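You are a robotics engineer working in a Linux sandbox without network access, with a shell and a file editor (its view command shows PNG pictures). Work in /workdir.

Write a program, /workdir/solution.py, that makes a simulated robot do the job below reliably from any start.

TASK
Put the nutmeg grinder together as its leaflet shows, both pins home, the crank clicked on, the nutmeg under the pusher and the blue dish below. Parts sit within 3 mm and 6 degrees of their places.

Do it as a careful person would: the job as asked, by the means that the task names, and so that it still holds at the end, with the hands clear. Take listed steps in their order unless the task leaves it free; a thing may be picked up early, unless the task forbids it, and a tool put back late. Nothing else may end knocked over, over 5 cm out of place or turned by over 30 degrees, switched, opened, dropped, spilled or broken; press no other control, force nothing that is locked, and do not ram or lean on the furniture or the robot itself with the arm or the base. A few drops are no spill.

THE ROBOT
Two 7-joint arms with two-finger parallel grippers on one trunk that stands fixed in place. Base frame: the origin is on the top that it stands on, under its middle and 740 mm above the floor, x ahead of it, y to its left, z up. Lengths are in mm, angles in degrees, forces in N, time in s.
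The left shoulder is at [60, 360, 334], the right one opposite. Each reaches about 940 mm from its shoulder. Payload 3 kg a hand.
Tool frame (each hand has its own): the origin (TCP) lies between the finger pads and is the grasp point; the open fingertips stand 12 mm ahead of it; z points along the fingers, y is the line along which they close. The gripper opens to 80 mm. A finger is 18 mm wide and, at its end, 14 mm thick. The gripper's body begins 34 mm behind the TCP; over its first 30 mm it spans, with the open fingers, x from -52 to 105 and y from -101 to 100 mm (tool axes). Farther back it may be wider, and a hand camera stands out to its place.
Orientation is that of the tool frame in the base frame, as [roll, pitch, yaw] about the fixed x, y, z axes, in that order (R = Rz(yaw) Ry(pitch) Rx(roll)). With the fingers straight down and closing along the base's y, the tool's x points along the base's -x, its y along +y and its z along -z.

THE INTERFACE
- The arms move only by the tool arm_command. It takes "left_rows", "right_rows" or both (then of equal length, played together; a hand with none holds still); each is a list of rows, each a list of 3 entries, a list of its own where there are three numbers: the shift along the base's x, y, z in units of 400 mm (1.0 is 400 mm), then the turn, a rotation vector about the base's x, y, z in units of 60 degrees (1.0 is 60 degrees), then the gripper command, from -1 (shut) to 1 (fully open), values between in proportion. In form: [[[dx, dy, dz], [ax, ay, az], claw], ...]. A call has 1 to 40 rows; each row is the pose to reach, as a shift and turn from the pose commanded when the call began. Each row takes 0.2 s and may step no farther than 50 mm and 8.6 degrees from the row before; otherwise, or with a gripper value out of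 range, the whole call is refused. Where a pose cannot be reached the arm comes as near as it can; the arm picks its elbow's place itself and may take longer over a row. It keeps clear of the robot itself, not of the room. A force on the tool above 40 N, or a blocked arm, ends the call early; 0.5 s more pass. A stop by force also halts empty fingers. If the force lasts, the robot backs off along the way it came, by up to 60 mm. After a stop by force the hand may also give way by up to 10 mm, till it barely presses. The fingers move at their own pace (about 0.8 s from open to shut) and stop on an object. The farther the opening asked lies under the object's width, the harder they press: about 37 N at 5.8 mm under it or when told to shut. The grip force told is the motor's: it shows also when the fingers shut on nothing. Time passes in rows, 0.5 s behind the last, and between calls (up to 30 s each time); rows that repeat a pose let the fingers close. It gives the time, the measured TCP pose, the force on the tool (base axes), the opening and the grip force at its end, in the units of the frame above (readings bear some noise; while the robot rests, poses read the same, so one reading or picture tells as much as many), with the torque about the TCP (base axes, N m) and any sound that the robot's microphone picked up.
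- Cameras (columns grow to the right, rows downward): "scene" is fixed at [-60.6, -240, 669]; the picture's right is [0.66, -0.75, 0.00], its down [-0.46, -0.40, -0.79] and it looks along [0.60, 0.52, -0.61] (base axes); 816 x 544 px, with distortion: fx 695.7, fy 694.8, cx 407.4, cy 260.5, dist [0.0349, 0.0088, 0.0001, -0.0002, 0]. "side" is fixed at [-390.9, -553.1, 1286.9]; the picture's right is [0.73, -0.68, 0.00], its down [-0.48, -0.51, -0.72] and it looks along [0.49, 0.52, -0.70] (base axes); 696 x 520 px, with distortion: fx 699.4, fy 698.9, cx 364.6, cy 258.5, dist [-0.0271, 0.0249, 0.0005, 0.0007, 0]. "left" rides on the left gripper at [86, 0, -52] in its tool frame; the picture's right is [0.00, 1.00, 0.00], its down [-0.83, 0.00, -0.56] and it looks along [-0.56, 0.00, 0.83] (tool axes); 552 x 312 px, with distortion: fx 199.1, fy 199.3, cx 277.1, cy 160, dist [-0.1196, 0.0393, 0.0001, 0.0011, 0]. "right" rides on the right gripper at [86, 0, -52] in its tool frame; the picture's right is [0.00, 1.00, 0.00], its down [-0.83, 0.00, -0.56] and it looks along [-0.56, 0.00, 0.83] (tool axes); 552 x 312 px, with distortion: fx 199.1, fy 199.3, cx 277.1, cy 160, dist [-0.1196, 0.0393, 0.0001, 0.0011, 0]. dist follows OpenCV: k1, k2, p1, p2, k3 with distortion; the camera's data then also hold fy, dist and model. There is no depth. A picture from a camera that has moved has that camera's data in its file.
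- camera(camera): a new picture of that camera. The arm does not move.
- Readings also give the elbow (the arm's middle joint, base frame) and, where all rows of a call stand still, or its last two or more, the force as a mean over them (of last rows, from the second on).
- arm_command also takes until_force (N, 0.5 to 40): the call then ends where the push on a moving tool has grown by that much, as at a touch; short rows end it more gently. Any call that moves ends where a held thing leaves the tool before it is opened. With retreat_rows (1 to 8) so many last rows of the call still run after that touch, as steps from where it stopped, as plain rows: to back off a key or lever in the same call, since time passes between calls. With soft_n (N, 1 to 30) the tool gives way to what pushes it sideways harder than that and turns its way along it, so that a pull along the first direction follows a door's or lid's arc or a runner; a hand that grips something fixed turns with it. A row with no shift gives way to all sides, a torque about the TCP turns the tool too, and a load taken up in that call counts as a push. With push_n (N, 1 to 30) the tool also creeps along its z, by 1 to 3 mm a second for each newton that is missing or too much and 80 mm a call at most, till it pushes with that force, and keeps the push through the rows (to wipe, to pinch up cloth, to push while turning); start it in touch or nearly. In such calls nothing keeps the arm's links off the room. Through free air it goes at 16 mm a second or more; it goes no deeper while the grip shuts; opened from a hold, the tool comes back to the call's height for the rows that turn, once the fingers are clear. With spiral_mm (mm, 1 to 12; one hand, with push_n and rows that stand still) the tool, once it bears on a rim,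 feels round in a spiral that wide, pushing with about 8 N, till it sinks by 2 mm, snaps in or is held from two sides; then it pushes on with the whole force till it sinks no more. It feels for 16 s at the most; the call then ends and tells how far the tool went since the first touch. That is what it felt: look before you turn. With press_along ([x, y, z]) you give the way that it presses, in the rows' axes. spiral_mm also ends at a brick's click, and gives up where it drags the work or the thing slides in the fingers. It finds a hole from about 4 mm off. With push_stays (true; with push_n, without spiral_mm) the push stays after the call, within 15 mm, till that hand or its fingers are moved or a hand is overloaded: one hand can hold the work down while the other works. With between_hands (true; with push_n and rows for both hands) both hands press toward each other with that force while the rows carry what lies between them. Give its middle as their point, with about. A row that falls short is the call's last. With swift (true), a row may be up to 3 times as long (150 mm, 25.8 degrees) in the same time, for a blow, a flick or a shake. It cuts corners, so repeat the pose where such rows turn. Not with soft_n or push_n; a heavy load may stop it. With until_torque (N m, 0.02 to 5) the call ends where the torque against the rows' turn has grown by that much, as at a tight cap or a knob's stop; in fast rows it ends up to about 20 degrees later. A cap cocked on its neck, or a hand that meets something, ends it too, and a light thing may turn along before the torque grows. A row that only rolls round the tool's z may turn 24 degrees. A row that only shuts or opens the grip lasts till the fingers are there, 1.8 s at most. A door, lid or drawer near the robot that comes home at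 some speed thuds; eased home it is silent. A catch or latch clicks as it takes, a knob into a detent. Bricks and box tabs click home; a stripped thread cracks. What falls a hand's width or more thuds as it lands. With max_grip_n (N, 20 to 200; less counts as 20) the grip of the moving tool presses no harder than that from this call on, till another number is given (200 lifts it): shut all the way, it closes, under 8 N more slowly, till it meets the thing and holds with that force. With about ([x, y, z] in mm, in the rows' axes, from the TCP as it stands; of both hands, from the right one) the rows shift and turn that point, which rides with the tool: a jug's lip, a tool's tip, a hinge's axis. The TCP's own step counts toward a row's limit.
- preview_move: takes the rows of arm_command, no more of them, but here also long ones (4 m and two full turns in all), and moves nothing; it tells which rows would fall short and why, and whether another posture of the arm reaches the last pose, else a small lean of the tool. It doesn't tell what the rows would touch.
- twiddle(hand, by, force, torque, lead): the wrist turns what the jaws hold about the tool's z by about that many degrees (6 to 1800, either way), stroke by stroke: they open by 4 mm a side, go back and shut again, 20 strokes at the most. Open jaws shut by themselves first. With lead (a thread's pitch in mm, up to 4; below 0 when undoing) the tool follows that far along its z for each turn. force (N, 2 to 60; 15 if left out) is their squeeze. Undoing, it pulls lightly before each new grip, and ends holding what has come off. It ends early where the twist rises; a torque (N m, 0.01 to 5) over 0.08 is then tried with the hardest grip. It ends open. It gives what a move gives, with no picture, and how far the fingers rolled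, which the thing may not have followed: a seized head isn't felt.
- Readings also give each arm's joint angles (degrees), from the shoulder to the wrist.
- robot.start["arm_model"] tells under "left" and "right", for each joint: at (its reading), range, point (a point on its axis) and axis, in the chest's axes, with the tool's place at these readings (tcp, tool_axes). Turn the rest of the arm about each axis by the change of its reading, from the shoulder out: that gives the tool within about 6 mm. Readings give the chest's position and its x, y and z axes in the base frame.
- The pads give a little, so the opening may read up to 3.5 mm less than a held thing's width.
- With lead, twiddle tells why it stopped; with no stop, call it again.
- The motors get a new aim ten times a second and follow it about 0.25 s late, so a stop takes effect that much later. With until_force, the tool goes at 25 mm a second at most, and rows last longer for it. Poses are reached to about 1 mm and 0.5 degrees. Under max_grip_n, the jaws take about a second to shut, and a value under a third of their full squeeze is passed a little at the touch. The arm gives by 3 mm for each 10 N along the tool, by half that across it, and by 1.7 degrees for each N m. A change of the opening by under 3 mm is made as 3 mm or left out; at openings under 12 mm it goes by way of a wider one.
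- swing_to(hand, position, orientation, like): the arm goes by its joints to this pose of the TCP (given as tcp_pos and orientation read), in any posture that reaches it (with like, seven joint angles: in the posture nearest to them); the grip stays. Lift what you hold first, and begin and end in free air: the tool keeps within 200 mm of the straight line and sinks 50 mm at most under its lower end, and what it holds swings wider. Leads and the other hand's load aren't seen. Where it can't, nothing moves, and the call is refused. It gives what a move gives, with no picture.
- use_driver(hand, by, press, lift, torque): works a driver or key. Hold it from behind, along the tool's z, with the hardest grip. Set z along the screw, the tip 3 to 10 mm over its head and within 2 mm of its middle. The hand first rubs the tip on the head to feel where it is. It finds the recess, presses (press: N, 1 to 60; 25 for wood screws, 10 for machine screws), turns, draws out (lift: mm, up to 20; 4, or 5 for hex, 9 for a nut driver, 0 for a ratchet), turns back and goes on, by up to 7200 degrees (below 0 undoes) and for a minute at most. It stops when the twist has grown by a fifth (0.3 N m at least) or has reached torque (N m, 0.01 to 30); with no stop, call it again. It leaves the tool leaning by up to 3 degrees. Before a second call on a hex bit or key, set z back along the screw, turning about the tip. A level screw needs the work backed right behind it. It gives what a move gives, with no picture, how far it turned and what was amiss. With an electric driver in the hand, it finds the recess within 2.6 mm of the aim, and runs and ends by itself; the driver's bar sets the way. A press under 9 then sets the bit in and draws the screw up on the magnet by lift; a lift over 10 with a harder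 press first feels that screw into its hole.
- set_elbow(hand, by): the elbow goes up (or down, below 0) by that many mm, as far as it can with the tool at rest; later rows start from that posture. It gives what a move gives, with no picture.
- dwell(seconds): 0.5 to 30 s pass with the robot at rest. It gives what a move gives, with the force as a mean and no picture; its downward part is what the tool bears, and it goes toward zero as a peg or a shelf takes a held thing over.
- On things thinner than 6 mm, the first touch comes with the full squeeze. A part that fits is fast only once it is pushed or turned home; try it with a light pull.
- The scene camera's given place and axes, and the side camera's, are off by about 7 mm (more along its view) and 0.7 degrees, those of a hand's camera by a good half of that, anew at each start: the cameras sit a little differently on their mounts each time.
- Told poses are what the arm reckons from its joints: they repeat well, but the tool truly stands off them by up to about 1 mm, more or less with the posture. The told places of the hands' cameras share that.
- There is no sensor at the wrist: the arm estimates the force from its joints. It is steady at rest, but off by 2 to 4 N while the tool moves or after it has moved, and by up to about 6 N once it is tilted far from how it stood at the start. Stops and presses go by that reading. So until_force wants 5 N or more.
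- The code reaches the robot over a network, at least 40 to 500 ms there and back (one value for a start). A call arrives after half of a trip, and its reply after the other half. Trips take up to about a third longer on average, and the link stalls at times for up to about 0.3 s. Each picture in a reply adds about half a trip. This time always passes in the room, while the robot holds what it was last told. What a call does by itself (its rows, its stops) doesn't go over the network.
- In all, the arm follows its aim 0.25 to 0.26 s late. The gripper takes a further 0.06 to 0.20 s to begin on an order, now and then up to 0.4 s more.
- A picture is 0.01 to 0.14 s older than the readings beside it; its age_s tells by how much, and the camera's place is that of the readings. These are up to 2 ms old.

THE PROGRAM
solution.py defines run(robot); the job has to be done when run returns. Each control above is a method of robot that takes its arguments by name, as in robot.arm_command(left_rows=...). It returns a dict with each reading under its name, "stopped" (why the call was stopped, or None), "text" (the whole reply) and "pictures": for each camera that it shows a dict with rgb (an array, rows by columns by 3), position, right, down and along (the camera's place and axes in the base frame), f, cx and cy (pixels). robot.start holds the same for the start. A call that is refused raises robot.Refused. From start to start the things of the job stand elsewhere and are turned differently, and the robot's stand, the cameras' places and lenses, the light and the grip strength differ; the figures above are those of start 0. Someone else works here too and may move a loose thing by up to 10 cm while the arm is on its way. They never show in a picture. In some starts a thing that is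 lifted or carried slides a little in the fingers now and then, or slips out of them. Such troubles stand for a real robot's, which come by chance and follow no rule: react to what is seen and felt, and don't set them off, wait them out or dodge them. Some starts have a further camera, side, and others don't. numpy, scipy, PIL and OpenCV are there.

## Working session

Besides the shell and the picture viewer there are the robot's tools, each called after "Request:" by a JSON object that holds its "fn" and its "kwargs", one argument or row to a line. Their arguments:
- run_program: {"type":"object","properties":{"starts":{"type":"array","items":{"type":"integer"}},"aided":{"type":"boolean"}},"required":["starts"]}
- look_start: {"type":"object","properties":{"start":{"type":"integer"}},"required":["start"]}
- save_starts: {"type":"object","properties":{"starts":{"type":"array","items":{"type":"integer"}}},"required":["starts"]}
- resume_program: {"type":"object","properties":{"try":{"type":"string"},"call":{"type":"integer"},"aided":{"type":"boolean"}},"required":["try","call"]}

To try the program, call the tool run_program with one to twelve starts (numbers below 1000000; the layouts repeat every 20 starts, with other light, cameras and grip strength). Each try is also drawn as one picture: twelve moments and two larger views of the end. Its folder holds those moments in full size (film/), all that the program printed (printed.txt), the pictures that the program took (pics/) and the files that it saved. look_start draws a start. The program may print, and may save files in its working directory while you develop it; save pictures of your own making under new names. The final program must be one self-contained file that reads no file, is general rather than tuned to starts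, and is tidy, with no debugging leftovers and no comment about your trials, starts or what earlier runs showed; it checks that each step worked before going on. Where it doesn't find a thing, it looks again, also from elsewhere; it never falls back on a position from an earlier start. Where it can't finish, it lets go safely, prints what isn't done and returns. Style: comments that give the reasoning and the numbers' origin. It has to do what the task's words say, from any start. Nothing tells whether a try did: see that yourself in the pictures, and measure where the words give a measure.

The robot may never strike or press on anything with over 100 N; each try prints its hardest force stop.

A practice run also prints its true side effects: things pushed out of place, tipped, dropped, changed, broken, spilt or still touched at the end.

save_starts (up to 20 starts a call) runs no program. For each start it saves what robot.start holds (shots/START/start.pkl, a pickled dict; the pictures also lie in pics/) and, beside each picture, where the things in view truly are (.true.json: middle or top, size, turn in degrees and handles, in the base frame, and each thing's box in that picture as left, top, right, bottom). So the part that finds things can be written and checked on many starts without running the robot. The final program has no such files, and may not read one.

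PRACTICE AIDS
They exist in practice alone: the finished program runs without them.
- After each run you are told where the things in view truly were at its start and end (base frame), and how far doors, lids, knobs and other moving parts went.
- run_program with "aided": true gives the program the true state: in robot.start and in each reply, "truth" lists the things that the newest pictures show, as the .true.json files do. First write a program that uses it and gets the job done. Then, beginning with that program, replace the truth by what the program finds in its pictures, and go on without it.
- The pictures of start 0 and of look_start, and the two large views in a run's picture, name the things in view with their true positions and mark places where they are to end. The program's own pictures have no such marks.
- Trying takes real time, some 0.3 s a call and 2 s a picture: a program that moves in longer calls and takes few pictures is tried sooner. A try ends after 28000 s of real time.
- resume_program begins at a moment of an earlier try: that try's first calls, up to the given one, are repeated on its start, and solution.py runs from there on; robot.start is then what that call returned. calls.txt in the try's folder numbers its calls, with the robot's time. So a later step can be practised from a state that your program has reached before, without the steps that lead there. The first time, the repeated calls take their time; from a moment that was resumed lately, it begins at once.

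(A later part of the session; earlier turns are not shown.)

```bash
cd /workdir; cat src/h_plan.py
```

```text
# ---------------------------------------------------------------------------
# Planning: which hand takes a part how, and where the base has to stand for that
# ---------------------------------------------------------------------------

# The leaflet's steps 2 to 11: the part, what takes it, its pose on that, the way in, how deep it goes in,
# and how far short of home the hand may let go of it. The pins come from the base's label side (-y).
Seat = namedtuple("Seat", "taker pose way depth shorts")
SEATS = {
    "column": Seat("base", TR(SOCKET_X, 0, 16), -UP, 23, (0,)),
    "pin1": Seat("base", TR(SOCKET_X, -22, 29) @ RX(-90), EYE4[1, :3], 49, (0, 8, 16)),
    "housing": Seat("column", TR(0, 0, 56.5), -UP, 23.5, (0,)),
    "pin2": Seat("housing", TR(0, -22, 10.5) @ RX(-90), EYE4[1, :3], 49, (0, 8, 16)),
    "drum": Seat("housing", TR(41, 0, AXLE_Z) @ RZ(180) @ RY(90), -EYE4[0, :3], 72, (19, 24)),
    "crank": Seat("housing", TR(-51.8, 0, AXLE_Z) @ RZ(90) @ RX(90), EYE4[0, :3], 17, (0,)),
    "chute": Seat("housing", TR(0, 0, 81), -UP, 12, (0,)),
    "nutmeg": Seat("chute", TR(0, 0, -7.5), -UP, 50, (48,)),
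    "pusher": Seat("chute", TR(0, 0, 14.5), -UP, 27.5, (0, 10)),
    "dish": Seat("base", TR(RECESS_X, 0, 12), -UP, 4, (0,)),
}
HANGING = TR(-51.8, 0, AXLE_Z) @ RY(90)     # the crank on the housing once it is let go
BALL = TR(55.5, 0, -14)                     # the ball on the crank


def lean(heading, tilt):
    """The tool pointing down, turned about the upright, its fingers tilted toward its camera's side."""
    return RZ(heading) @ RY(tilt) @ DOWN


def grasps(frame, headings, width, best, ahead=0.0, most=65):
    """Tool poses round a point of a part, which lies `ahead` of the TCP; the width there; what each costs."""
    return [(frame @ lean(heading, tilt) @ TR(0, 0, -ahead), width, abs(tilt - best) / 15)
            for heading in headings for tilt in range(-most, most + 1, 5)]


# The points are high enough for the fingertips (12 to 15 mm under the TCP) to clear what is below.
SQUARE, ROUND = range(0, 360, 90), range(0, 360, 30)
GRASPS = {
    # Closing along the base, the pads bear its weight's lever; across it, it would swing between them.
    "base": grasps(TR(SOCKET_X, 0, 32), (90, 270), 43.7, 0, most=20),
    "column": grasps(TR(0, 0, 70), SQUARE, 30, 10),
    "pin": grasps(RX(90) @ TR(0, -17.5, 8), (270,), 18, 35) + grasps(RX(90) @ TR(0, -17.5, 8), (90,), 18, -60),
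    "housing": grasps(TR(0, 0, 86), (0, 180), 45.2, 10) + grasps(TR(-2, 0, 79), (90, 270), 54, 10),
    "drum": grasps(RY(-90) @ TR(17, 0, 1), (180,), 45.4, 35) + grasps(RY(-90) @ TR(17, 0, 1), (0,), 45.4, -20),
    # The crank is taken by its ball, with one finger's side against its arm (15.2 mm wide). Without that
    # backing it would turn in the fingers, and sit askew, when it is pressed on.
    "crank": [(RX(-90 * up) @ TR(55.5, up * (9.3 / np.cos(a) + 7.6 * np.tan(abs(a))), 0) @ lean(heading, np.degrees(a))
               @ TR(0, 0, -3.5), 27.6, abs(a * up * (180 - heading) / 90 - 0.2) * 4)
              for up in (1, -1) for heading in (90, 270) for a in np.radians(range(-42, 43, 6))],
    "chute": grasps(TR(0, 0, 32), SQUARE, 36, 5),
    "nutmeg": grasps(TR(0, 0, 11), ROUND, 22, 0, 6, 30),
    "pusher": grasps(TR(0, 0, 50), ROUND, 23, 5, 4, 50),
    "dish": grasps(TR(0, 0, 23.4), ROUND, 56, -20, 7, 40),
}
GRASPS = {name: sorted((grasp for grasp in table if distance(placed(grasp[0][None], HAND), SHAPES[name].solids, table=False) > 0),
                       key=lambda grasp: grasp[2]) for name, table in GRASPS.items()}
# Turns that leave a part as it was.
ALIKE = {
    "column": [RZ(a) @ end for a in (0, 180) for end in (EYE4, TR(0, 0, 80) @ RX(180))],
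    "chute": [RZ(a) @ end for a in SQUARE for end in (EYE4, TR(0, 0, 41.7) @ RX(180))],
    "pin": [RZ(a) for a in SQUARE], "pusher": [RZ(a) for a in SQUARE],
    "drum": [RZ(a) for a in ROUND], "nutmeg": [RZ(a) for a in ROUND], "dish": [RZ(a) for a in ROUND],
}

GOOD = 8.0                  # mm of air, or degrees of joint room, beyond which more is no use
GAPE, SLACKEN = 20.0, 10.0  # how much wider than a part the fingers stand to take it, and to let it go
BACK, LIFT = 40.0, 20.0     # mm of straight way before a grasp, and of straight lift after it

# Where a part is to be let go, the way in, the length of that way, and what this choice costs.
Goal = namedtuple("Goal", "pose way length cost seat short")
# `lying` is the part's pose as the grasp counts it.
Plan = namedtuple("Plan", "name worth margin arm grasp width lying goal")


def kind(name):
    return name.rstrip("12")


def goals_for(name, places):
    seat = SEATS[name]
    way = places[seat.taker][:3, :3] @ seat.way
    # The crank goes on with its arm to either side, level or aslant; let go, it swings down.
    turns = [(side + a, abs(a) / 30) for a in (0, 20, -20, 40, -40, 60, -60) for side in (0, 180)] if name == "crank" else [(0, 0)]
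    return [Goal(shifted(places[seat.taker] @ seat.pose @ RZ(a), -way * short), way, seat.depth - short,
                 cost + (short - seat.shorts[0]) / 4, seat.pose @ RZ(a), short) for a, cost in turns for short in seat.shorts]


def goal_on_table(T):
    return Goal(T, -UP, 0.0, 0.0, None, 0)


def entry(goal):
    """The shift from a goal to where the free move ends and the way in begins."""
    return -goal.way * (goal.length + 12) + UP * 5 * (goal.way[2] < -0.5)


def margins(arm, stages, width, solids):
    """For each of many choices, the least margin over a move. Each stage is a stack of poses, and is joined
    to the first by a straight line."""
    least = np.where(stages[0][:, 2, 2] < -0.2, GOOD, -99.0)       # no hand gets under a part on a table
    for T in arm.barred:
        for poses in stages:
            alike = np.einsum("nij,ij->n", poses[:, :3, :3], T[:3, :3]) > 1 + 2 * np.cos(np.radians(7))
            least[alike & (np.linalg.norm(poses[:, :3, 3] - T[:3, 3], axis=1) < 15)] = -99
    postures = np.zeros((len(stages), len(least), 7))
    for q, poses in zip(postures, stages):
        k = np.nonzero(least > 0)[0]
        q[k], room = arm.chain.solve(poses[k])
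        # On a straight line, the arm cannot change over to another posture.
        steady = np.abs(q[k] - postures[0, k]).max(1, initial=0) < 40
        least[k] = np.minimum(least[k], np.where(steady, room - JOINT_ROOM, -99))
    # Fingers have to come close to things, so a millimetre there counts as four.
    for q in postures:
        k = np.nonzero(least > 0)[0]
        least[k] = np.minimum(least[k], arm.clearance(q[k], width, solids, far=GOOD, fingers=4))
    for poses in stages[1:] if len(least) else ():
        for part in np.linspace(0, 1, int(gap(stages[0][0], poses[0])[0] / 12) + 2)[1:-1]:
            k = np.nonzero(least > 0)[0]
            tool = stages[0][k] + part * (poses[k] - stages[0][k])
            least[k] = np.minimum(least[k], arm.hand_clearance(tool, width, solids, far=GOOD, fingers=4))
    return least


def plan_move(arm, name, places, goals, enough=np.inf):
    """The best way for one hand to bring a part to one of the goals, or None. Cheap grasps are tried first.
    A part that has no place counts as lying wherever that suits the grasp."""
    table = GRASPS[kind(name)]
    alike = places[name] @ np.array(ALIKE.get(kind(name), [EYE4])) if name in places else LYING[name][0][0][None]
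    solids, best, known = solids_of(places, but=[name]) + arm.other.as_solids(arm.other.parked), None, {}
    for first in range(0, len(table), 24):
        G, widths, costs = (np.array(column) for column in zip(*table[first:first + 24]))
        if best and (best.worth >= GOOD - costs[0] or best.margin >= enough):
            break
        for width in set(widths):
            for goal in goals:
                k = np.nonzero((widths == width) & (GOOD - costs - goal.cost > (best.worth if best else -99)))[0]
                T = goal.pose @ G[k]
                put = margins(arm, [T, pose(entry(goal)) @ T, T @ TR(0, 0, -BACK)], width + SLACKEN, solids)
                k, put = k[put > 0], put[put > 0]
                if not len(k):
                    continue
                T = (alike[:, None] @ G[k]).reshape(-1, 4, 4)
                # Symmetry brings the same tool pose up again and again, so each is rated once.
                keys = [S.round(2).tobytes() for S in T + 1000]
                new = list({key: i for i, key in enumerate(keys) if key not in known}.values())
                if new:
                    N = T[new]
                    rated = (margins(arm, [N, N @ TR(0, 0, -BACK), TR(0, 0, LIFT) @ N], min(width + GAPE, 80), solids)
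                             if name in places else distance(placed(N, HAND), [], GOOD))
                    known.update(zip([keys[i] for i in new], rated))
                margin = np.minimum(np.reshape([known[key] for key in keys], (len(alike), -1)), put)
                # A part is best taken with the fingers closing level, and not far from upright.
                aslant = (10 * np.abs(T[:, 2, 1]) + (1 + T[:, 2, 2])).reshape(margin.shape)
                worth = np.where(margin > 0, margin - costs[k] - goal.cost - aslant, -99)
                i, j = np.unravel_index(worth.argmax(), worth.shape)
                if worth[i, j] > (best.worth if best else -99):
                    best = Plan(name, worth[i, j], margin[i, j], arm, G[k[j]], width, alike[i], goal)
    return best


def push_frame(name, places):
    """The point where a part is pushed home, with x along the push and z up. The crank's ball is pushed from
    the side that it hangs toward."""
    seat = SEATS[name]
    if name == "crank":
        side = np.sign((inv(places["housing"]) @ places["crank"] @ BALL)[1, 3])
        return places["housing"] @ pose((HANGING @ BALL)[:3, 3]) @ RZ(-90 * side) @ TR(-13.8, 0, 0)
    heading = np.degrees(np.arctan2(seat.way[1], seat.way[0]))
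    return places[seat.taker] @ pose(seat.pose[:3, 3]) @ RZ(heading) @ (TR(0, 0, 0) if name == "drum" else TR(-22, 0, 2))


Push = namedtuple("Push", "worth margin arm pose opening")


def plan_pushes(arm, name, places, short):
    """All ways for a hand to push a pin or the drum home with the fingertips' leading edge, best first. A pin
    is pushed with shut fingers; on the drum's rim (radius 20 to 25 mm) they stand 30 mm apart, and the hand
    may roll about the drum."""
    frame, opening = push_frame(name, places), 30 if name == "drum" else 0
    choices = [(frame @ RX(roll) @ lean(heading, side * tilt) @ TR(-9 * side, 0, -12), abs(roll) / 60 + abs(tilt - 40) / 20)
               for roll in ((0,) if kind(name) == "pin" else range(-90, 91, 15))
               for heading, side in ((180, 1), (0, -1)) for tilt in range(8, 76, 6)]
    T, costs = (np.array(column) for column in zip(*choices))
    solids = solids_of(places, but=[name]) + arm.other.as_solids(arm.other.parked)
    if name == "crank":
        solids += solids_of({name: places["housing"] @ HANGING})[:2]      # its hub and arm
    margin = margins(arm, [T, pose(-frame[:3, 0] * (short + 25)) @ T], opening, solids)
    return [Push(margin[k] - costs[k], margin[k], arm, T[k], opening) for k in np.argsort(costs - margin) if margin[k] > 0]


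def best_of(plans):
    return max(filter(None, plans), key=lambda plan: plan.worth, default=None)


def backstop(arm, T, pushes):
    """Of the pushes on the drum, the best beside the arm that holds the crank at the tool pose T."""
    helper, q = arm.other, arm.chain.solve([T, T @ TR(0, 0, -BACK)])[0]
    postures = helper.chain.solve([push.pose for push in pushes])[0]
    air = helper.clearance(postures, 30, arm.as_solids(q[0]), far=GOOD)
    return best_of(push._replace(worth=push.worth - max(push.margin - a, 0), margin=min(push.margin, a))
                   for push, a in zip(pushes, air) if a > 0)


def built_up_to(name, places):
    """The places as they will be when it is this part's turn."""
    places = dict(places)
    for earlier, seat in list(SEATS.items())[:list(SEATS).index(name)]:
        places[earlier] = places[seat.taker] @ (HANGING if earlier == "crank" else seat.pose)
    return places


def with_push(plan, push):
    """A plan is only as good as the push that goes with it."""
    lost = push and max(plan.margin - push.margin, 0)
    return push and plan._replace(worth=plan.worth - lost, margin=plan.margin - lost)


def plan_step(arms, name, places, enough=np.inf):
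    """The best plan for one of the leaflet's steps, or None. The first arm, which stands in front of the
    work, is preferred."""
    best, goals = None, goals_for(name, places)
    for arm, cost in zip(arms, (0, 3)):
        pushes = plan_pushes(arm.other, "drum", places, 0) if name == "crank" else None
        for some in [goals] if pushes is None else [[goal] for goal in goals if pushes]:
            if best and (best.worth >= GOOD - cost - some[0].cost or best.margin >= enough):
                break
            plan = plan_move(arm, name, places, some, enough)
            if plan and pushes:
                plan = with_push(plan, backstop(arm, plan.goal.pose @ plan.grasp, pushes))
            best = best_of([best, plan and plan._replace(worth=plan.worth - cost)])
    if best and kind(name) in ("pin", "drum"):
        return with_push(best, best_of(push for arm in arms for push in plan_pushes(arm, name, places, best.goal.short + 2)))
    return best


LOOSE = ("column", "housing", "crank", "chute", "nutmeg", "pusher", "dish")     # these may be set aside
HARDEST_FIRST = ("pin1", "pin2", "dish", "crank", "drum", "housing", "column", "chute", "pusher", "nutmeg")
UNDOABLE, ONE_MOVE = 50.0, 4.0      # what it costs if a step can't be done, and to move a part once more


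def without(places, names):
    return {name: T for name, T in places.items() if name not in names}


def has_air(name, poses, places):
    """Whether a part would have 10 mm of air all round at each pose."""
    balls = placed(np.reshape(poses, (-1, 4, 4)), load_balls(name, EYE4))
    return distance(balls, solids_of(places, but=[name]), 11, table=False) > 10


def table_spots(name, places, yaws, step):
    """Poses of a part that are surely on the table: within the outline of the things that stand on it."""
    feet = np.vstack([apply(T, SHAPES[n].tri.reshape(-1, 3)) for n, T in places.items()])
    table = cv2.convexHull(feet[feet[:, 2] < 12, :2].astype(np.float32))
    lying = LYING[name][-1 if kind(name) == "pin" else 0][0]
    x, y = np.round(places[name][:2, 3])
    return np.array([TR(x + i, y + j, 0) @ RZ(yaw) @ lying
                     for i in range(-20 * step, 20 * step, step) for j in range(-20 * step, 20 * step, step)
                     if cv2.pointPolygonTest(table, (x + i, y + j), True) > (50 if name == "base" else 15) for yaw in yaws])


def lack(arms, names, places, floor=UNDOABLE, undoable=UNDOABLE):
    """What these steps lack of a fair margin, summed up. The sum ends once it has passed `floor`."""
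    total = 0.0
    for name in sorted(names, key=HARDEST_FIRST.index):
        if total >= floor:
            break
        plan = plan_step(arms, name, built_up_to(name, places), enough=3)
        # The dish goes in close under the housing wherever the base stands.
        total += max((1 if name == "dish" else 3) - plan.margin, 0) if plan else undoable
    return total


def plan_shift(arms, name, T, places):
    """How a part is moved to a place on the table, or None."""
    plans = (plan_move(arm, name, places, [goal_on_table(T)], enough=3) for arm in arms)
    return next(filter(None, plans), None) if has_air(name, T, places)[0] else None


def plan_site(arms, places):
    """Where the base should stand, or None if it may stay. Drum and crank come from its two ends and the pins
    from its front, so the leaflet is best behind it. Loose parts can be cleared away, at a cost."""
    base, front, bare = places["base"], yaw_of(places["leaflet"]), without(places, LOOSE)
    sites = table_spots("base", places, front + np.arange(-45, 46, 15), 20)
    sites = sites[has_air("base", sites, bare)]
    costs = (ONE_MOVE * (1 + sum(~has_air("base", sites, {name: places[name]}) for name in LOOSE))
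             + [gap(T, base)[0] / 100 + abs(wrap(yaw_of(T) - front)) / 30 for T in sites])
    best, least = None, UNDOABLE
    for tries, (cost, T) in enumerate([(0.0, base)] + sorted(zip(costs, sites), key=lambda site: site[0])):
        if cost >= least - 1 or (tries > 60 and least < UNDOABLE):
            break
        cost += lack(arms, SEATS, {**bare, "base": T}, least - cost)
        if cost < least and (T is base or plan_shift(arms, "base", T, bare)):
            covered = [name for name in LOOSE if not has_air("base", T, {name: places[name]})[0]]
            cost += lack(arms, SEATS, {**without(places, covered), "base": T}, least - cost, ONE_MOVE)
            if cost < least:
                best, least = None if T is base else T, cost
    return best


def blockers(doable, places, loose):
    """The fewest loose parts that must go elsewhere for something to become doable; None if that won't do."""
    gone = list(loose)
    if not doable(without(places, gone)):
        return None
    for name in loose:
        if doable(without(places, set(gone) - {name})):
            gone.remove(name)
    return gone


def plan_aside(arms, doable, places, steps, site):
    """A move of a loose part that brings something nearer to being doable, and spoils none of the steps that
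    are left, for which the base will stand on `site`; or None."""
    loose = [name for name in steps if name in LOOSE]
    gone = blockers(doable, places, loose) or []
    for name in gone:
        def can_be_taken(places):
            return any(plan_move(arm, name, places, [goal_on_table(places[name])], enough=0) for arm in arms)

        def can_follow(step, T):
            later = {**without(places, gone), name: T, "base": site}
            return lack(arms, [step], without(later, [name] if T is None else [])) < UNDOABLE

        if not can_be_taken(places):
            plan = plan_aside(arms, can_be_taken, places, [step for step in steps if step != name], site)
            if plan:
                return plan
            continue
        spots = table_spots(name, places, range(0, LYING[name][0][1], 45), 30)
        spots = spots[has_air(name, spots, places) & has_air(name, spots, {"base": site})]
        # The left hand is most at ease some 450 mm from its shoulder, and the tower needs 150 mm round it. A
        # little chance keeps the tries from crowding on one place.
        costs = (np.abs(np.linalg.norm(spots[:, :2, 3] - arms[0].chain.shoulder[:2], axis=1) - 450) / 3
                 + np.maximum(150 - np.linalg.norm(spots[:, :3, 3] - apply(site, [SOCKET_X, 0, 0]), axis=1), 0)
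                 + 60 * np.random.default_rng(0).random(len(spots)))
        kept = [step for step in steps if step == name or can_follow(step, None)]
        for T in spots[np.argsort(costs)[:250]]:
            plan = can_follow(name, T) and plan_shift(arms, name, T, places)
            if plan and doable({**without(places, gone), name: T}) and all(can_follow(step, T) for step in kept):
                return plan
    return None


# The hand camera in the tool frame, as the robot's description gives it.
CAMERA = TR(86, 0, -52) @ RY(-34) @ RZ(90)


def plan_view(arm, places, point, heading, slope, reach):
    """A tool pose from which the camera sees a point, from about `reach` mm away, looking along `heading`
    and `slope` degrees downward; or None. The point lies above the picture's middle, clear of the fingers."""
    choices = [(pose(point) @ RZ(heading + turned) @ RY(90 + min(slope + steeper, 90)) @ RZ(roll - 90)
                @ TR(0, 0, -reach - farther) @ RX(-10) @ inv(CAMERA),
                abs(turned) / 12 + steeper / 8 + farther / 25 + abs(roll) / 200)
               for turned in (0, -20, 20, -45, 45) for steeper in (0, 12, 25) for farther in (0, 40, 90)
               for roll in range(-180, 180, 45)]
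    T, costs = (np.array(column) for column in zip(*choices))
    q, room = arm.chain.solve(T)
    k = np.nonzero(room > JOINT_ROOM + 3)[0]
    solids = solids_of(places, but=[arm.load]) + arm.other.as_solids()
    air = arm.clearance(q[k], 80, solids, arm.load_balls(), 25)
    k, air = k[air > 10], air[air > 10]
    return T[k[(air / 5 - costs[k]).argmax()]] if len(k) else None
```

```bash
cd /workdir; sed -n 1,290p src/i_job.py
```

```text
# ---------------------------------------------------------------------------
# The job
# ---------------------------------------------------------------------------

# The table lies in front of the left arm. From 350 mm up, these six camera places (x, y, the hand's
# heading) show all of it twice or more; the differing headings bring out how the camera sits on its hand.
SURVEY = ((250, 170, -20), (440, 150, -90), (620, 170, -170), (620, 350, -180), (440, 350, -110), (260, 360, 0))
TABLE = ((100, -30), (800, 700))
PARKING = {"left": TR(520, 390, 480) @ lean(90, 0), "right": TR(460, -260, 320) @ DOWN}
TRIES = 6
# Headings (from the base's x) along which a part shows well, and how deep it sits.
SIGHTS = {"pin1": (135, 45, 160), "pin2": (135, 45, 160), "drum": (110, 140, 80), "crank": (30, 60, 0), "dish": (130, 90, 170)}
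NEAR = 2.0      # mm before a hole's mouth at which a part is lined up
# Where the mouth is tried if a part lands on its rim; the fits leave about half a mm a side.
PECKS = [(0, 0)] + [(r * np.cos(a), r * np.sin(a)) for r, first in ((0.9, 0), (1.7, 0.5))
                    for a in first + np.pi / 3 * np.array([0, 3, 1, 4, 2, 5])]


class Job:
    def __init__(self, robot):
        self.robot, self.reply = robot, robot.start
        self.places = {}            # the pose of each thing, as last seen
        self.built = ["base"]       # the parts that are on the grinder
        self.lost = set()           # things that are no longer where they were last seen
        self.faint = set()          # things that were missed in a picture though they had not moved
        self.tries = 0              # how often the present step has failed
        self.arms = self.left, self.right = [Arm(self, hand, PARKING[hand]) for hand in ("left", "right")]
        self.left.other, self.right.other = self.right, self.left

    def call(self, control, **arguments):
        reply = getattr(self.robot, control)(**arguments)
        if "left_tcp_pos" in reply:     # a picture comes without readings
            self.reply = reply
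        dbg_call(self, control, arguments, reply)
        return reply

    # Looking ---------------------------------------------------------------

    def survey(self, aside=0):
        """Pictures of the whole table; `aside` gives other places to look from."""
        self.right.park()
        views = []
        for x, y, heading in SURVEY:
            for height in (350, 400, 450):
                T = lean(heading + 20 * aside, 34)
                T[:3, 3] = np.array([x + 40 * aside, y - 30 * abs(aside), height]) - (T @ CAMERA)[:3, 3]
                if self.left.can_be_at(T):
                    self.left.travel(T, None if self.left.load else 80)
                    views.append(self.left.look())
                    break
        return views

    def look_at(self, arm, point, heading, slope, reach):
        arm.other.park()
        T = plan_view(arm, self.places, point, heading, slope, reach)
        if T is None:
            return []
        arm.travel(T)
        return [arm.look()]

    def calibrate(self, views, reaches):
        """Fits all known things and the cameras' mounts to each other."""
        bodies = {name: resting(name, T, 3, 3) for name, T in self.places.items() if name != "leaflet"}
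        for mount in {view.mount for view in views}:
            mount.forget()
        fit(list(bodies.values()), views, reaches, learn=True)
        self.places.update({name: body.T for name, body in bodies.items()})
        dbg("cal", [a.mount.fix.round(2) for a in self.arms], {n: round(float(b.score), 2) for n, b in bodies.items()})

    def find_everything(self):
        self.places, self.lost, views = {}, set(), []
        for arm in self.arms:
            arm.mount = Mount()
        for aside in (0, 1, -1):
            views += self.survey(aside)
            # Things of a clear colour are found though the camera is unsure; they tell how it sits.
            for names, slack in ((("base", "dish", "chute"), 3.5), (LYING, 1.5)):
                slices = Slices(views, *TABLE, slack)
                for name in names:
                    T = self.places[name] if name in self.places else find(name, slices, self.places, aside != 0)
                    if T is not None:
                        self.places[name] = T
                if self.places:
                    self.calibrate(views, (6, 3))
            missing = [name for name in LYING if name not in self.places]
            if not missing:
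                break
        else:
            raise Trouble("not found: " + ", ".join(missing))
        self.places["rest"] = rest_under(self.places)
        self.calibrate(views, (3,))
        # Close, slanting pictures tell a camera's shift from its turn; the right camera is measured here too.
        base = self.places["base"][:3, 3] + UP * 20
        for heading in (60, 170):
            views += self.look_at(self.left, base, heading, 55, 170)
        self.calibrate(views, (3,))
        for point, heading, slope, reach in ((base - [0, 90, 0], 0, 90, 300), (base, 40, 55, 190), (base, 130, 60, 190)):
            views += self.look_at(self.right, point, heading, slope, reach)
            self.calibrate(views, (12, 6, 3) if reach == 300 else (6, 3))
        # Pictures from before and after a thing was moved don't belong in one fit.
        for view in views:
            self.watch(view)
        if "base" in self.lost:
            raise Trouble("the base has moved between the pictures")

    def watch(self, view):
        """Notes the things on the table that should show in a picture, but don't."""
        for name in {"base", *self.steps_left()} - {self.left.load, self.right.load} - self.faint:
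            _, uv, across = view.outline(SHAPES[name], self.places[name], others(self.places, name))
            if len(uv) > {"nutmeg": 15, "base": 120}.get(name, 50) and view.match(uv, across, 3, 1.5)[1].mean() < ABSENT:
                self.lost.add(name)
                dbg("MISSED", name, len(uv), view.match(uv, across, 3, 1.5)[1].mean().round(2))

    def look_round(self, aside=0):
        """Looks whether all things are where they were, and searches for those that are not."""
        views = self.survey(aside)
        for name in {"base", *self.steps_left()} - {self.left.load, self.right.load}:
            body = self.grinder(3) if name == "base" else resting(name, self.places[name], 3, 4)
            fit([body], views, (3,), others(self.places, *(self.built if name == "base" else [name])))
            dbg("  still", name, round(body.score, 2), body.points)
            if body.score < LIKELY:
                self.lost.add(name)
                continue
            if name in self.lost:
                self.lost.remove(name)
                self.faint.add(name)
            self.relocate(name, body.T)
        for more in ([], [aside + 1], [aside - 1]):
            if self.lost:
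                views += [view for aside in more for view in self.survey(aside)]
                self.search(views)
        if self.lost:
            raise Trouble("not found: " + ", ".join(sorted(self.lost)))

    def search(self, views):
        slices = Slices(views, *TABLE, 1.5)
        for name in sorted(self.lost):
            T = find(name, slices, without(self.places, [*self.lost, *(self.built if name == "base" else [])]), anyhow=True)
            dbg("refound", name, T is not None and fmt(T), "was", fmt(self.places[name]))
            if T is not None:
                self.relocate(name, T)
                self.lost.remove(name)

    def relocate(self, name, T):
        """Notes a part's new pose; what is built on it goes along."""
        move, moved = T @ inv(self.places[name]), [name]
        for other in self.built[1:]:
            if SEATS[other].taker in moved:
                moved.append(other)
        self.places.update({part: move @ self.places[part] for part in moved})

    def grinder(self, mm):
        base = self.places["base"]
        return Body([(name, inv(base) @ self.places[name]) for name in self.built], base, (mm, mm, 0, 0, 0, 0.75 * mm))

    def see_grinder(self, views):
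        """Corrects the place of the grinder as a whole, if enough of it shows."""
        body = self.grinder(2)
        fit([body], views, (4, 2), others(self.places, *self.built))
        dbg("  grinder", body.move.round(1), round(body.score, 2), body.points)
        if body.points > 120:
            if body.score < ABSENT:
                self.lost.add("base")
                raise Trouble("the grinder is not where it was")
            self.relocate("base", body.T)
        dbg_seen(self, 'base')

    def see_part(self, name, views, mm, degrees, along=0.0):
        """Corrects the pose of a part on the grinder, where the joints' play lets it lean. `along` is how far
        it may be from there on the way in. Tells how well it was seen."""
        T, way = self.places[name], self.way_in(name)
        middle = pose(apply(T, SHAPES[name].tri.mean((0, 1))), self.places["base"][:3, :3])
        sigma = np.maximum([mm, mm, 0.4], np.abs(way @ middle[:3, :3]) * along)
        bodies = [Body([(name, EYE4)], T, (*sigma, degrees, degrees, degrees), axes=inv(T) @ middle)]
        if name == "crank":     # friction stops its swing up to some 10 degrees from plumb
            bodies = [Body([(name, EYE4)], T @ RZ(a), (mm, mm, along, degrees, degrees, 6)) for a in range(-21, 22, 7)]
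        for body in bodies:
            fit([body], views, (2 * max(mm, along) + 1, 2), others(self.places, name))
        body = max(bodies, key=lambda body: body.score)
        dbg("  part", name, body.move.round(1), round(body.score, 2), body.points)
        if body.points < (12 if name == "nutmeg" else 35):
            return 0.0
        if body.score > ABSENT:
            self.relocate(name, body.T)
        dbg_seen(self, name)
        return body.score

    def way_in(self, name):
        return self.places[SEATS[name].taker][:3, :3] @ SEATS[name].way

    def see_load(self, arm, view):
        """Corrects how the part lies in the fingers, and tells whether it has slid there. The hand's own camera
        hardly tells how far away it is, so the fit keeps close to the pose in which it was taken. A looser
        fit shows a slide by how it differs from the first one."""
        arm.check_load()

        def tried(swing, sigma, reaches):
            T = RY(swing) @ arm.taken
            body = Body([(arm.load, EYE4)], T, sigma, inv(T), held=True)
            fit([body], [view], reaches, others(self.places, arm.load))
            return body

        firm = tried(0, (0.5, 0.3, 0.5, 0.5, 0.4, 0.5), (4, 2))
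        loose = max((tried(swing, (3, 0.3, 3, 1, 4, 1), (12, 4)) for swing in (0, 10, -10, 20, -20)), key=lambda body: body.score)
        mm, degrees = gap(inv(arm.taken), inv(loose.T))
        slid = loose.score > firm.score + (0.08 if degrees > 4 or mm > 3 else 0.15)
        dbg("  load", arm.load, firm.move.round(1), round(firm.score, 2), firm.points, "loose", untwist(loose.T @ inv(arm.taken)).round(1), round(loose.score, 2), arm.width, "SLID" * int(slid))
        arm.grip = loose.T if slid else firm.T
        self.places[arm.load] = arm.T @ arm.grip
        dbg_held(arm)
        return slid

    # Handling --------------------------------------------------------------

    def take(self, plan):
        name, arm = plan.name, plan.arm
        dbg("take", name, arm.hand, round(plan.margin, 1), plan.goal.short, fmt(plan.lying @ plan.grasp), "->", fmt(plan.goal.pose @ plan.grasp))
        arm.other.park()
        arm.travel(plan.lying @ plan.grasp @ TR(0, 0, -BACK), min(plan.width + GAPE, 80))
        view = arm.look()
        self.watch(view)
        body = resting(name, plan.lying, 3, 4)
        fit([body], [view], (14, 5, 2), others(self.places, name))
        dbg("  before", body.move.round(1), round(body.score, 2), body.points)
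        if body.score < ABSENT or gap(body.T, plan.lying)[0] > 6:
            self.lost.add(name)
        if self.lost:
            raise Trouble("not where it was: " + ", ".join(sorted(self.lost)))
        self.places[name] = arm.source = body.T
        T = body.T @ plan.grasp
        # The fingers come down 3 mm beside the crank's arm, and only then move up to it.
        above = shifted(T, -3 * body.T[:3, 2] * (name == "crank")) @ TR(0, 0, -BACK)
        arm.settle(above)
        if arm.push(T[:3, 2], BACK - 3, 12, 4):
            arm.move(above, 10)
            raise Trouble(f"the fingers met something on their way to the {name}")
        arm.settle(T)
        arm.fingers(0)
        dbg("  grip", arm.width, arm.force().round(1))
        if not -5 < arm.width - plan.width < 3:
            arm.fingers(min(plan.width + GAPE, 80))
            arm.move(above, 10)
            raise Trouble(f"the fingers did not get the {name}")
        arm.load, arm.held_width = name, arm.width
        arm.grip = arm.taken = inv(arm.T) @ body.T
        # A part that sits askew on the grinder has to come out of its seat first.
        seated = name in SEATS and name not in ("pin1", "pin2", "drum") and gap(body.T, self.seat(name))[0] < 20
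        arm.move(shifted(arm.T, UP * (LIFT + SEATS[name].depth if seated else LIFT)), 5)
        self.see_load(arm, arm.look())

    def let_go(self, arm):
        self.places[arm.load] = arm.T @ arm.grip
        arm.load = None
        arm.fingers(arm.held_width + SLACKEN)
        arm.move(arm.T @ TR(0, 0, -BACK), 8)

    def set_down(self, arm, T):
        """Puts the part in the hand on the table at T."""
        name = arm.load
        arm.travel(shifted(T @ inv(arm.grip), UP * 17))
        self.see_load(arm, arm.look())
        arm.move(shifted(T @ inv(arm.grip), UP * 4), 5)
        arm.settle(shifted(T @ inv(arm.grip), UP * 4))
        # The base weighs 16 N, and the table should have taken most of that before the fingers open.
        arm.push(-UP, 14 if name == "base" else 7, 14 if name == "base" else 6, 1)
        dbg("  down", fmt(arm.T @ arm.grip), arm.force().round(1))
        self.let_go(arm)
        body, view = resting(name, T, 3, 4), arm.look()
        fit([body], [view], (10, 4, 2), others(self.places, name))
        dbg("  stands", body.move.round(1), round(body.score, 2))
        self.places[name] = body.T
        self.watch(view)
        if body.score < ABSENT:
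            self.lost.add(name)
            raise Trouble(f"the {name} is not where it was set down")

    def shift(self, plan):
        self.take(plan)
        self.set_down(plan.arm, plan.goal.pose)

    def line_up(self, plan, before):
        """Holds the part `before` mm short of where it is to be let go, by a picture that shows both it and
        what takes it, so that the errors of arm and camera drop out. Gives the tool's pose at that goal."""
        name, arm, taker = plan.name, plan.arm, SEATS[plan.name].taker
        for _ in range(3):
            view = arm.look()
            # After a slide its pose is known to some mm only, so it is better taken anew.
            if self.see_load(arm, view) and self.tries < TRIES / 2:
```

```bash
cd /workdir; sed -n 291,570p src/i_job.py; cat dev/dbg.py dev/aid.py dev/d.sh
```

```text
                raise Trouble(f"the {name} has slid in the fingers")
            self.see_grinder([view])
            self.watch(view)
            if taker != "base":
                self.see_part(taker, [view], 0.8, 0.7)
            way = self.way_in(name)
            T = shifted(self.places[taker] @ plan.goal.seat @ inv(arm.grip), -way * plan.goal.short)
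            off = gap(arm.T @ arm.grip, shifted(T, -way * before) @ arm.grip)
            if not arm.can_be_at(T, load=False):
                raise Trouble(f"the {name} has slid too far in the fingers")
            arm.settle(shifted(T, -way * before))
            if off[0] < 2 and off[1] < 1.5:
                break
        return T

    def insert(self, plan):
        """Brings the part in the hand into its seat, as far as the plan says."""
        name, arm, goal = plan.name, plan.arm, plan.goal
        arm.travel(shifted(goal.pose @ inv(arm.grip), entry(goal)))
        self.line_up(plan, goal.length + 8)
        if name == "crank":
            self.back_up(plan)
        T = self.line_up(plan, goal.length + NEAR + 1)
        way = self.way_in(name)
        sides = unit(np.cross(way, [0.3, 0.3, 1] if abs(way[2]) < 0.5 else self.places["base"][:3, 1]))
        sides = np.array([sides, np.cross(way, sides)])

        def left_to_go():
            return (T[:3, 3] - arm.T[:3, 3]) @ way

        # Parts that stand in their seats are pressed on it. Where one only has to be far enough in, a
        # push must stay under the 9 N that tip the grinder.
        beyond = 0 if goal.short or name == "crank" else 3
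        start = goal.length + NEAR
        for k, peck in enumerate(PECKS):
            arm.settle(shifted(T, peck @ sides - way * start))
            touched = arm.push(way, start + beyond, 8 if way[2] < -0.5 else 6)
            dbg("  peck", k, touched, round(left_to_go(), 1), (sides @ (arm.T[:3, 3] - T[:3, 3])).round(1), arm.force().round(1))
            if beyond and not touched and way[2] < -0.5:
                raise Trouble(f"the {name} met no seat")
            if left_to_go() < (4.5 if name == "crank" else np.clip(goal.length / 4, 2.5, 5)):
                return
            start = min(left_to_go() + 3, goal.length + NEAR)
            arm.rows([shifted(arm.T, -way * (start - left_to_go()))] * 2)
            if k % 4 == 0 and start > goal.length - 3:
                T = self.line_up(plan, start)
        raise Trouble(f"the {name} does not go in")

    def choose_push(self, name, short):
        for _ in range(8):
            push = best_of(push._replace(worth=push.worth - cost) for arm, cost in zip(self.arms, (0, 4))
                           for push in plan_pushes(arm, name, self.places, short))
            if push and push.arm.reaches(push.pose):
                return push
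        raise Trouble(f"no hand has room to push the {name} home")

    def push_home(self, name):
        """Pushes a pin or the drum the last of its way with the fingertips; gives the arm that did it."""
        way = self.way_in(name)
        short = max((self.seat(name) - self.places[name])[:3, 3] @ way, 0) + 2
        _, _, arm, T, opening = self.choose_push(name, short)
        arm.travel(shifted(T, -way * (short + 25)), opening)
        arm.move(shifted(T, -way * (short + 6)), 5)
        arm.settle(shifted(T, -way * (short + 6)))
        # The tower gives way by up to 6 mm before it pushes back, so the push goes on past the seat, in
        # steps with the force read at rest.
        free = None
        for _ in range(int(short + 15)):
            self.call("arm_command", **arm.step(way))
            free = arm.force() @ way if free is None else free
            dbg("  push", round((arm.T[:3, 3] - T[:3, 3]) @ way, 1), round(free - arm.force() @ way, 1))
            if free - arm.force() @ way > 6:
                break
        left = (T[:3, 3] - arm.T[:3, 3]) @ way
        dbg("  pushed", arm.hand, round(-left, 1), round(free - arm.force() @ way, 1), "from", round(short, 1))
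        self.call("arm_command", **arm.step(-way * 4))
        arm.move(shifted(T, -way * (short + 25)), 4)
        self.places[name] = shifted(self.seat(name), -way * max(left - 1, 0))
        return arm

    def back_up(self, plan):
        """Sets the other hand's fingertips 2 mm before the drum's rim, since the crank would push it out."""
        helper, way = plan.arm.other, self.way_in("drum")
        pushes = plan_pushes(helper, "drum", without(self.places, ["crank"]), 0)
        push = pushes and backstop(plan.arm, plan.goal.pose @ inv(plan.arm.grip), pushes)
        if not push:
            raise Trouble("no hand has room to hold the drum in")
        helper.travel(shifted(push.pose, -way * 25), push.opening)
        helper.move(shifted(push.pose, -way * 2), 4)
        helper.settle(shifted(push.pose, -way * 2))

    def click(self, arm):
        """Both hands close in till the crank snaps on, which takes 10 to 18 N."""
        helper, way = arm.other, self.way_in("crank")
        free, clicked, pressed = arm.force() @ way, False, 0
        for _ in range(16):
            reply = self.call("arm_command", **arm.step(way), **helper.step(-way))
            clicked, pressed = "snap" in reply["text"] or "click" in reply["text"], free - arm.force() @ way
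            dbg("  click", clicked, round(pressed, 1), round(helper.force() @ way, 1), fmt(inv(self.places["housing"]) @ arm.T @ arm.grip))
            if clicked or pressed > 27 or reply["stopped"]:
                break
        # The arms give by up to 3 mm for 10 N; that is taken back before anything lets go.
        ease = 0.2 * max(pressed, 0) + 0.5
        self.call("arm_command", **arm.step(-way * ease), **helper.step(way * ease))
        helper.move(shifted(helper.T, way * 25), 4)
        helper.park()
        if not clicked:
            raise Trouble("the crank did not click")

    # Steps -----------------------------------------------------------------

    def seat(self, name):
        return self.places[SEATS[name].taker] @ (HANGING if name == "crank" else SEATS[name].pose)

    def misfit(self, name):
        """How far a part is from its seat: in mm, and in degrees other than about a round part's axis."""
        seat, T = self.seat(name), self.places[name]
        slant = np.degrees(np.arccos(np.clip(seat[:3, 2] @ T[:3, 2], -1, 1)))
        middle = pose(SHAPES[name].tri.mean((0, 1)) * (name != "crank"))
        return gap(seat @ middle, T @ middle)[0], slant if kind(name) in ("drum", "pin", "dish", "nutmeg") else gap(seat, T)[1]

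    def steps_left(self):
        return [name for name in SEATS if name not in self.built]

    def plan(self, planner, site):
        """What a planner gives for the present places, once the robot has confirmed its reach. If it gives
        nothing, loose parts are set aside, with the base's `site` kept free."""
        for _ in range(14):
            if self.lost:
                self.look_round()
            plan = planner(self.places)
            if plan is None:
                aside = plan_aside(self.arms, planner, self.places, self.steps_left(), site)
                if aside is None:
                    break
                if self.confirmed(aside):
                    self.shift(aside)
            elif plan is True or self.confirmed(plan):
                return plan
        raise Trouble("the hands have no room for it")

    def confirmed(self, plan):
        return all(plan.arm.reaches(T @ plan.grasp) for T in (plan.lying, plan.goal.pose))

    def make_room(self):
        """Turns the base to face the hands, and moves parts that could not be reached when their turn comes."""
        site = plan_site(self.arms, self.places)
        if site is not None:
            self.shift(self.plan(lambda places: plan_shift(self.arms, "base", site, places), site))
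        for name in SEATS:
            self.plan(lambda places: True if lack(self.arms, [name], places) < UNDOABLE else None, self.places["base"])

    def bring(self, name):
        """Takes a part to its seat, or as near to it as the fingers can go, and lets go of it."""
        plan = self.plan(lambda places: plan_step(self.arms, name, places), self.places["base"])
        arm, way = plan.arm, self.way_in(name)
        self.take(plan)
        try:
            self.insert(plan)
            if name == "crank":
                self.click(arm)
        except Trouble:
            out = plan.goal.length + 12 - (plan.goal.pose - arm.T @ arm.grip)[:3, 3] @ way
            if arm.load and out > 0 and gap(arm.T @ arm.grip, plan.goal.pose)[0] < plan.goal.length + 30:
                arm.move(shifted(arm.T, -way * out), 4)
            raise
        self.let_go(arm)
        self.built.append(name)
        self.places[name] = shifted(self.seat(name), -way * plan.goal.short * (way[2] > -0.5))
        return arm

    def straighten_crank(self):
        """Nudges the crank's ball till it hangs plumb; gives the arm that did it."""
        way = push_frame("crank", self.places)[:3, 0]
        short = gap(*(T @ BALL for T in (self.seat("crank"), self.places["crank"])))[0]
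        _, _, arm, T, opening = self.choose_push("crank", short)
        arm.travel(shifted(T, -way * (short + 25)), opening)
        arm.move(shifted(T, -way * (short + 3)), 5)
        arm.move(T, 1)
        arm.settle(T)
        arm.move(shifted(T, -way * 25), 4)
        self.places["crank"] = self.seat("crank")
        return arm

    def see_tower(self, views, name):
        self.see_grinder(views)
        for part in ("column", "housing"):
            if part in self.built and part != name:
                self.see_part(part, views, 1.5, 1.2)
        return self.see_part(name, views, 1.2, 1.5, 2.5)

    def is_home(self, name):
        mm, degrees = self.misfit(name)
        return mm < 2.2 and degrees < (3 if name == "crank" else 4)

    def inspect(self, name, arm, home=True):
        """Sees how a part sits on the grinder: from where the hand is, and while in doubt from more sides."""
        views, expected = [arm.look()], self.places[name]
        middle = apply(expected, SHAPES[name].tri.mean((0, 1)))
        for heading in [*SIGHTS.get(name, (90, 150, 30)), None]:
            self.relocate(name, expected)
            score = self.see_tower(views, name)
            dbg("  seen", name, round(score, 2), np.round(self.misfit(name), 1), self.reply["time"])
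            if heading is None or (score > LIKELY and (self.is_home(name) or not home or len(views) > 1)):
                break
            views += self.look_at(self.left, middle, yaw_of(self.places["base"]) + heading, 85 if name == "nutmeg" else 35, 150)
        for view in views:
            self.watch(view)
        if score < ABSENT:
            self.built.remove(name)
            self.lost.add(name)
            raise Trouble(f"the {name} is not seen on the grinder")

    def do_step(self, name):
        pushed = kind(name) in ("pin", "drum")
        self.inspect(name, self.left if name in self.built else self.bring(name), home=not pushed)
        if pushed:
            self.inspect(name, self.push_home(name))
        elif name == "crank" and not self.is_home(name):
            self.inspect(name, self.straighten_crank())
        dbg("done", name, np.round(self.misfit(name), 1), self.reply["time"])
        if not self.is_home(name):
            if not pushed and name != "crank":
                self.built.remove(name)
            raise Trouble("it sits {:.1f} mm and {:.1f} degrees off".format(*self.misfit(name)))

    def put_back(self, arm):
        """Sets down what a hand holds: where it came from, or else on the nearest free spot."""
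        name, rest = arm.load, without(self.places, [arm.load])
        spots = table_spots(name, {**rest, name: arm.source}, yaw_of(arm.T @ arm.grip) + np.arange(0, 360, 45), 30)
        spots = sorted(spots[has_air(name, spots, rest)], key=lambda T: sum(gap(T, arm.source)))
        if distance(placed(arm.source[None], load_balls(name, EYE4)), solids_of(rest, but=["rest"]), table=False)[0] > 0:
            spots.insert(0, arm.source)
        for T in spots[:200]:
            if arm.can_be_at(T @ inv(arm.grip), load=False) and arm.can_be_at(shifted(T, UP * 17) @ inv(arm.grip), load=False):
                return self.set_down(arm, T)
        raise Trouble(f"there is no place to set the {name} down")

    def attempt(self, what, step, *arguments):
        """Does a step. If it fails, all is looked at anew, the hands are emptied, and it is tried again."""
        for self.tries in range(TRIES):
            try:
                if self.tries and step != self.find_everything:
                    self.look_round((self.tries - 1) % 2)
                    for arm in self.arms:
                        if arm.load:
                            self.put_back(arm)
                return step(*arguments)
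            except (Trouble, self.robot.Refused) as trouble:
                print(f"{what}: {trouble}")
                dbg("TROUBLE", what, trouble, self.calls)
        raise Trouble(f"{what} failed {TRIES} times")

    def work(self):
        # The left hand may start over the leaflet, so it first draws back toward the table's front.
        self.right.park()
        self.left.move(shifted(self.left.T, [0, -60, max(0, 310 - self.left.T[2, 3])]))
        self.attempt("looking", self.find_everything)
        dbg_truth(self)
        self.attempt("making room", self.make_room)
        for name in SEATS:
            self.attempt(name, self.do_step, name)
        for arm in self.arms:
            arm.park()


def run(robot):
    job = Job(robot)
    try:
        job.work()
    except Trouble as trouble:
        print("Not finished:", trouble)
    finally:
        dbg_end(job)
import pickle,time as _time,traceback as _tb,copy as _copy
STATES={}
LOG=[];TRUTH={};LAST=[''];OUT=[None]
def dbg(*a):
    if OUT[0] is None:OUT[0]=open('dbg.txt','w')
    print(*a,flush=True,file=OUT[0])
    if not str(a[0]).startswith(' '):LAST[0]=' '.join(map(str,a[:2]))
def dbg_call(j,control,args,r):
    j.calls=getattr(j,'calls',0)+1
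    STATES[j.calls]=_copy.deepcopy(dict(job={k:v for k,v in vars(j).items() if k not in('robot','reply','arms','left','right')},
        arms=[{k:(vars(v) if k=='mount' else v) for k,v in vars(a).items() if k not in('job','robot','chain','other')} for a in j.arms],q=[a.read('joint angles') for a in j.arms]))
    if r.get('stopped') and 'until_force' not in args:dbg('   stop:',control,r['stopped'])
    for l in r['text'].split('\n'):
        if 'heard' in l or 'short' in l:dbg('   #',j.calls,l[:200])
def dbg_look(a,r):
    TRUTH['now']=r.get('truth')
    p=r['pictures'][a.hand];LOG.append((f"{getattr(a.job,'calls',0)} {LAST[0]}",{k:p[k] for k in('position','right','down','along','f','fy','cx','cy','dist','rgb')},a.T,a.width,dict(a.job.places),a.load,a.grip,a.mount.fix.copy()));dbg(f'  [look {len(LOG)-1} call {a.job.calls} t {a.job.reply["time"]:.0f}]')
def dbg_truth(j):
    dbg('found',{n:(T[:2,3].round().tolist(),round(yaw_of(T))) for n,T in j.places.items()})
def dbg_end(j):
    pickle.dump(LOG,open('log.pkl','wb'));pickle.dump(STATES,open('states.pkl','wb'));dbg('cpu',round(_time.process_time()))
MID={'pin':(0,0,13.5),'column':(0,0,40),'housing':(-2,0,46.5),'drum':(0,0,44),'chute':(0,0,21),'nutmeg':(0,0,11),'pusher':(0,0,30),'dish':(0,0,12),'base':(0,0,20),'crank':(28,0,-2)}
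def true_mid(name,near):
    key={'drum':'grating','base':'iron'}.get(kind(name),kind(name))
    c=[np.array(t['centre'],float) for t in (TRUTH.get('now') or []) if key in t['name']]
    return min(c,key=lambda p:np.linalg.norm(p-near)) if c else None
def dbg_held(a):
    mine=apply(a.T@a.grip,MID[kind(a.load)]);t=true_mid(a.load,mine)
    if t is not None:dbg('     truth-mine',(t-mine).round(1),'truth in tool',apply(inv(a.T),t).round(1))
def dbg_seen(j,name):
    mine=apply(j.places[name],MID[kind(name)]);t=true_mid(name,mine)
    if t is not None:dbg('     truth-mine',name,(t-mine).round(1))
def truth_places(things):
    out={};pins=[]
    for t in things:
        c=np.array(t['centre']);n=t['name'];y=t['yaw']
        if 'pin' in n:pins.append(TR(*c)@RZ(y)@RX(-90)@TR(0,0,-13.5))
        elif 'grating' in n:out['drum']=TR(*c)@RZ(y-20)@RY(90)@TR(0,0,-44)
        elif 'crank' in n:out['crank']=TR(*c)@RZ(y+180)@RX(90)@TR(-28,0,2)
        elif 'leaflet' in n:out['leaflet']=TR(c[0],c[1],0)@RZ(y)@TR(0,-96.5,0)
        else:
            for k in('base','column','housing','chute','pusher','dish','nutmeg','rest'):
                if k in n:out[k]=TR(c[0],c[1],0)@RZ(y)
    for k,T in zip(('pin1','pin2'),sorted(pins,key=lambda T:T[0,3])):out[k]=T
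    return out
def fmt(T):
    return f"{np.round(T[:3,3],1).tolist()} {np.round(Rotation.from_matrix(T[:3,:3]).as_euler('xyz',degrees=True),1).tolist()}"
def overlay(v,things,z=2):
    im=cv2.resize(v.rgb[:,:,::-1],None,fx=z,fy=z,interpolation=cv2.INTER_CUBIC)
    for i,(sh,T) in enumerate(things):
        P,uv,n=v.outline(sh,T,[t for j,t in enumerate(things) if j!=i],True)
        for u in (uv+.5)*z-.5:cv2.circle(im,(int(round(u[0])),int(round(u[1]))),1 if z>1 else 0,(0,255,0),-1)
    return im
#!/bin/bash
# dev/d.sh RUN_START [from-pattern] [to-pattern]: short log, or the full one between patterns
f=runs/$(printf %03d $((10#${1%_*})))_start${1#*_}/dbg.txt
if [ -z "$2" ]; then grep -v '^cal\|push \|\[look\|  grinder\|  part\|truth-mine\|^found\|  before\|  grip\|  still\|would fall\|  down\|  stands\|  click False\|   way' $f | awk '!/^  load/ || /SLID/' | sed 's/^\(take [a-z0-9]* [a-z]* [0-9.]* [0-9]*\).*/\1/; s/^\(  peck [0-9]* [A-Za-z]* [-0-9.]*\).*/\1/; s/^  click True \([0-9.]*\).*/  click \1/' | cut -c1-150 | awk '/^  /{printf " |%s",substr($0,2);next}{printf "\n%s",$0}'; echo; else sed -n "/$2/,/${3:-^cpu}/p" $f | grep -v '  push \|would fall' | cut -c1-170; fi
```

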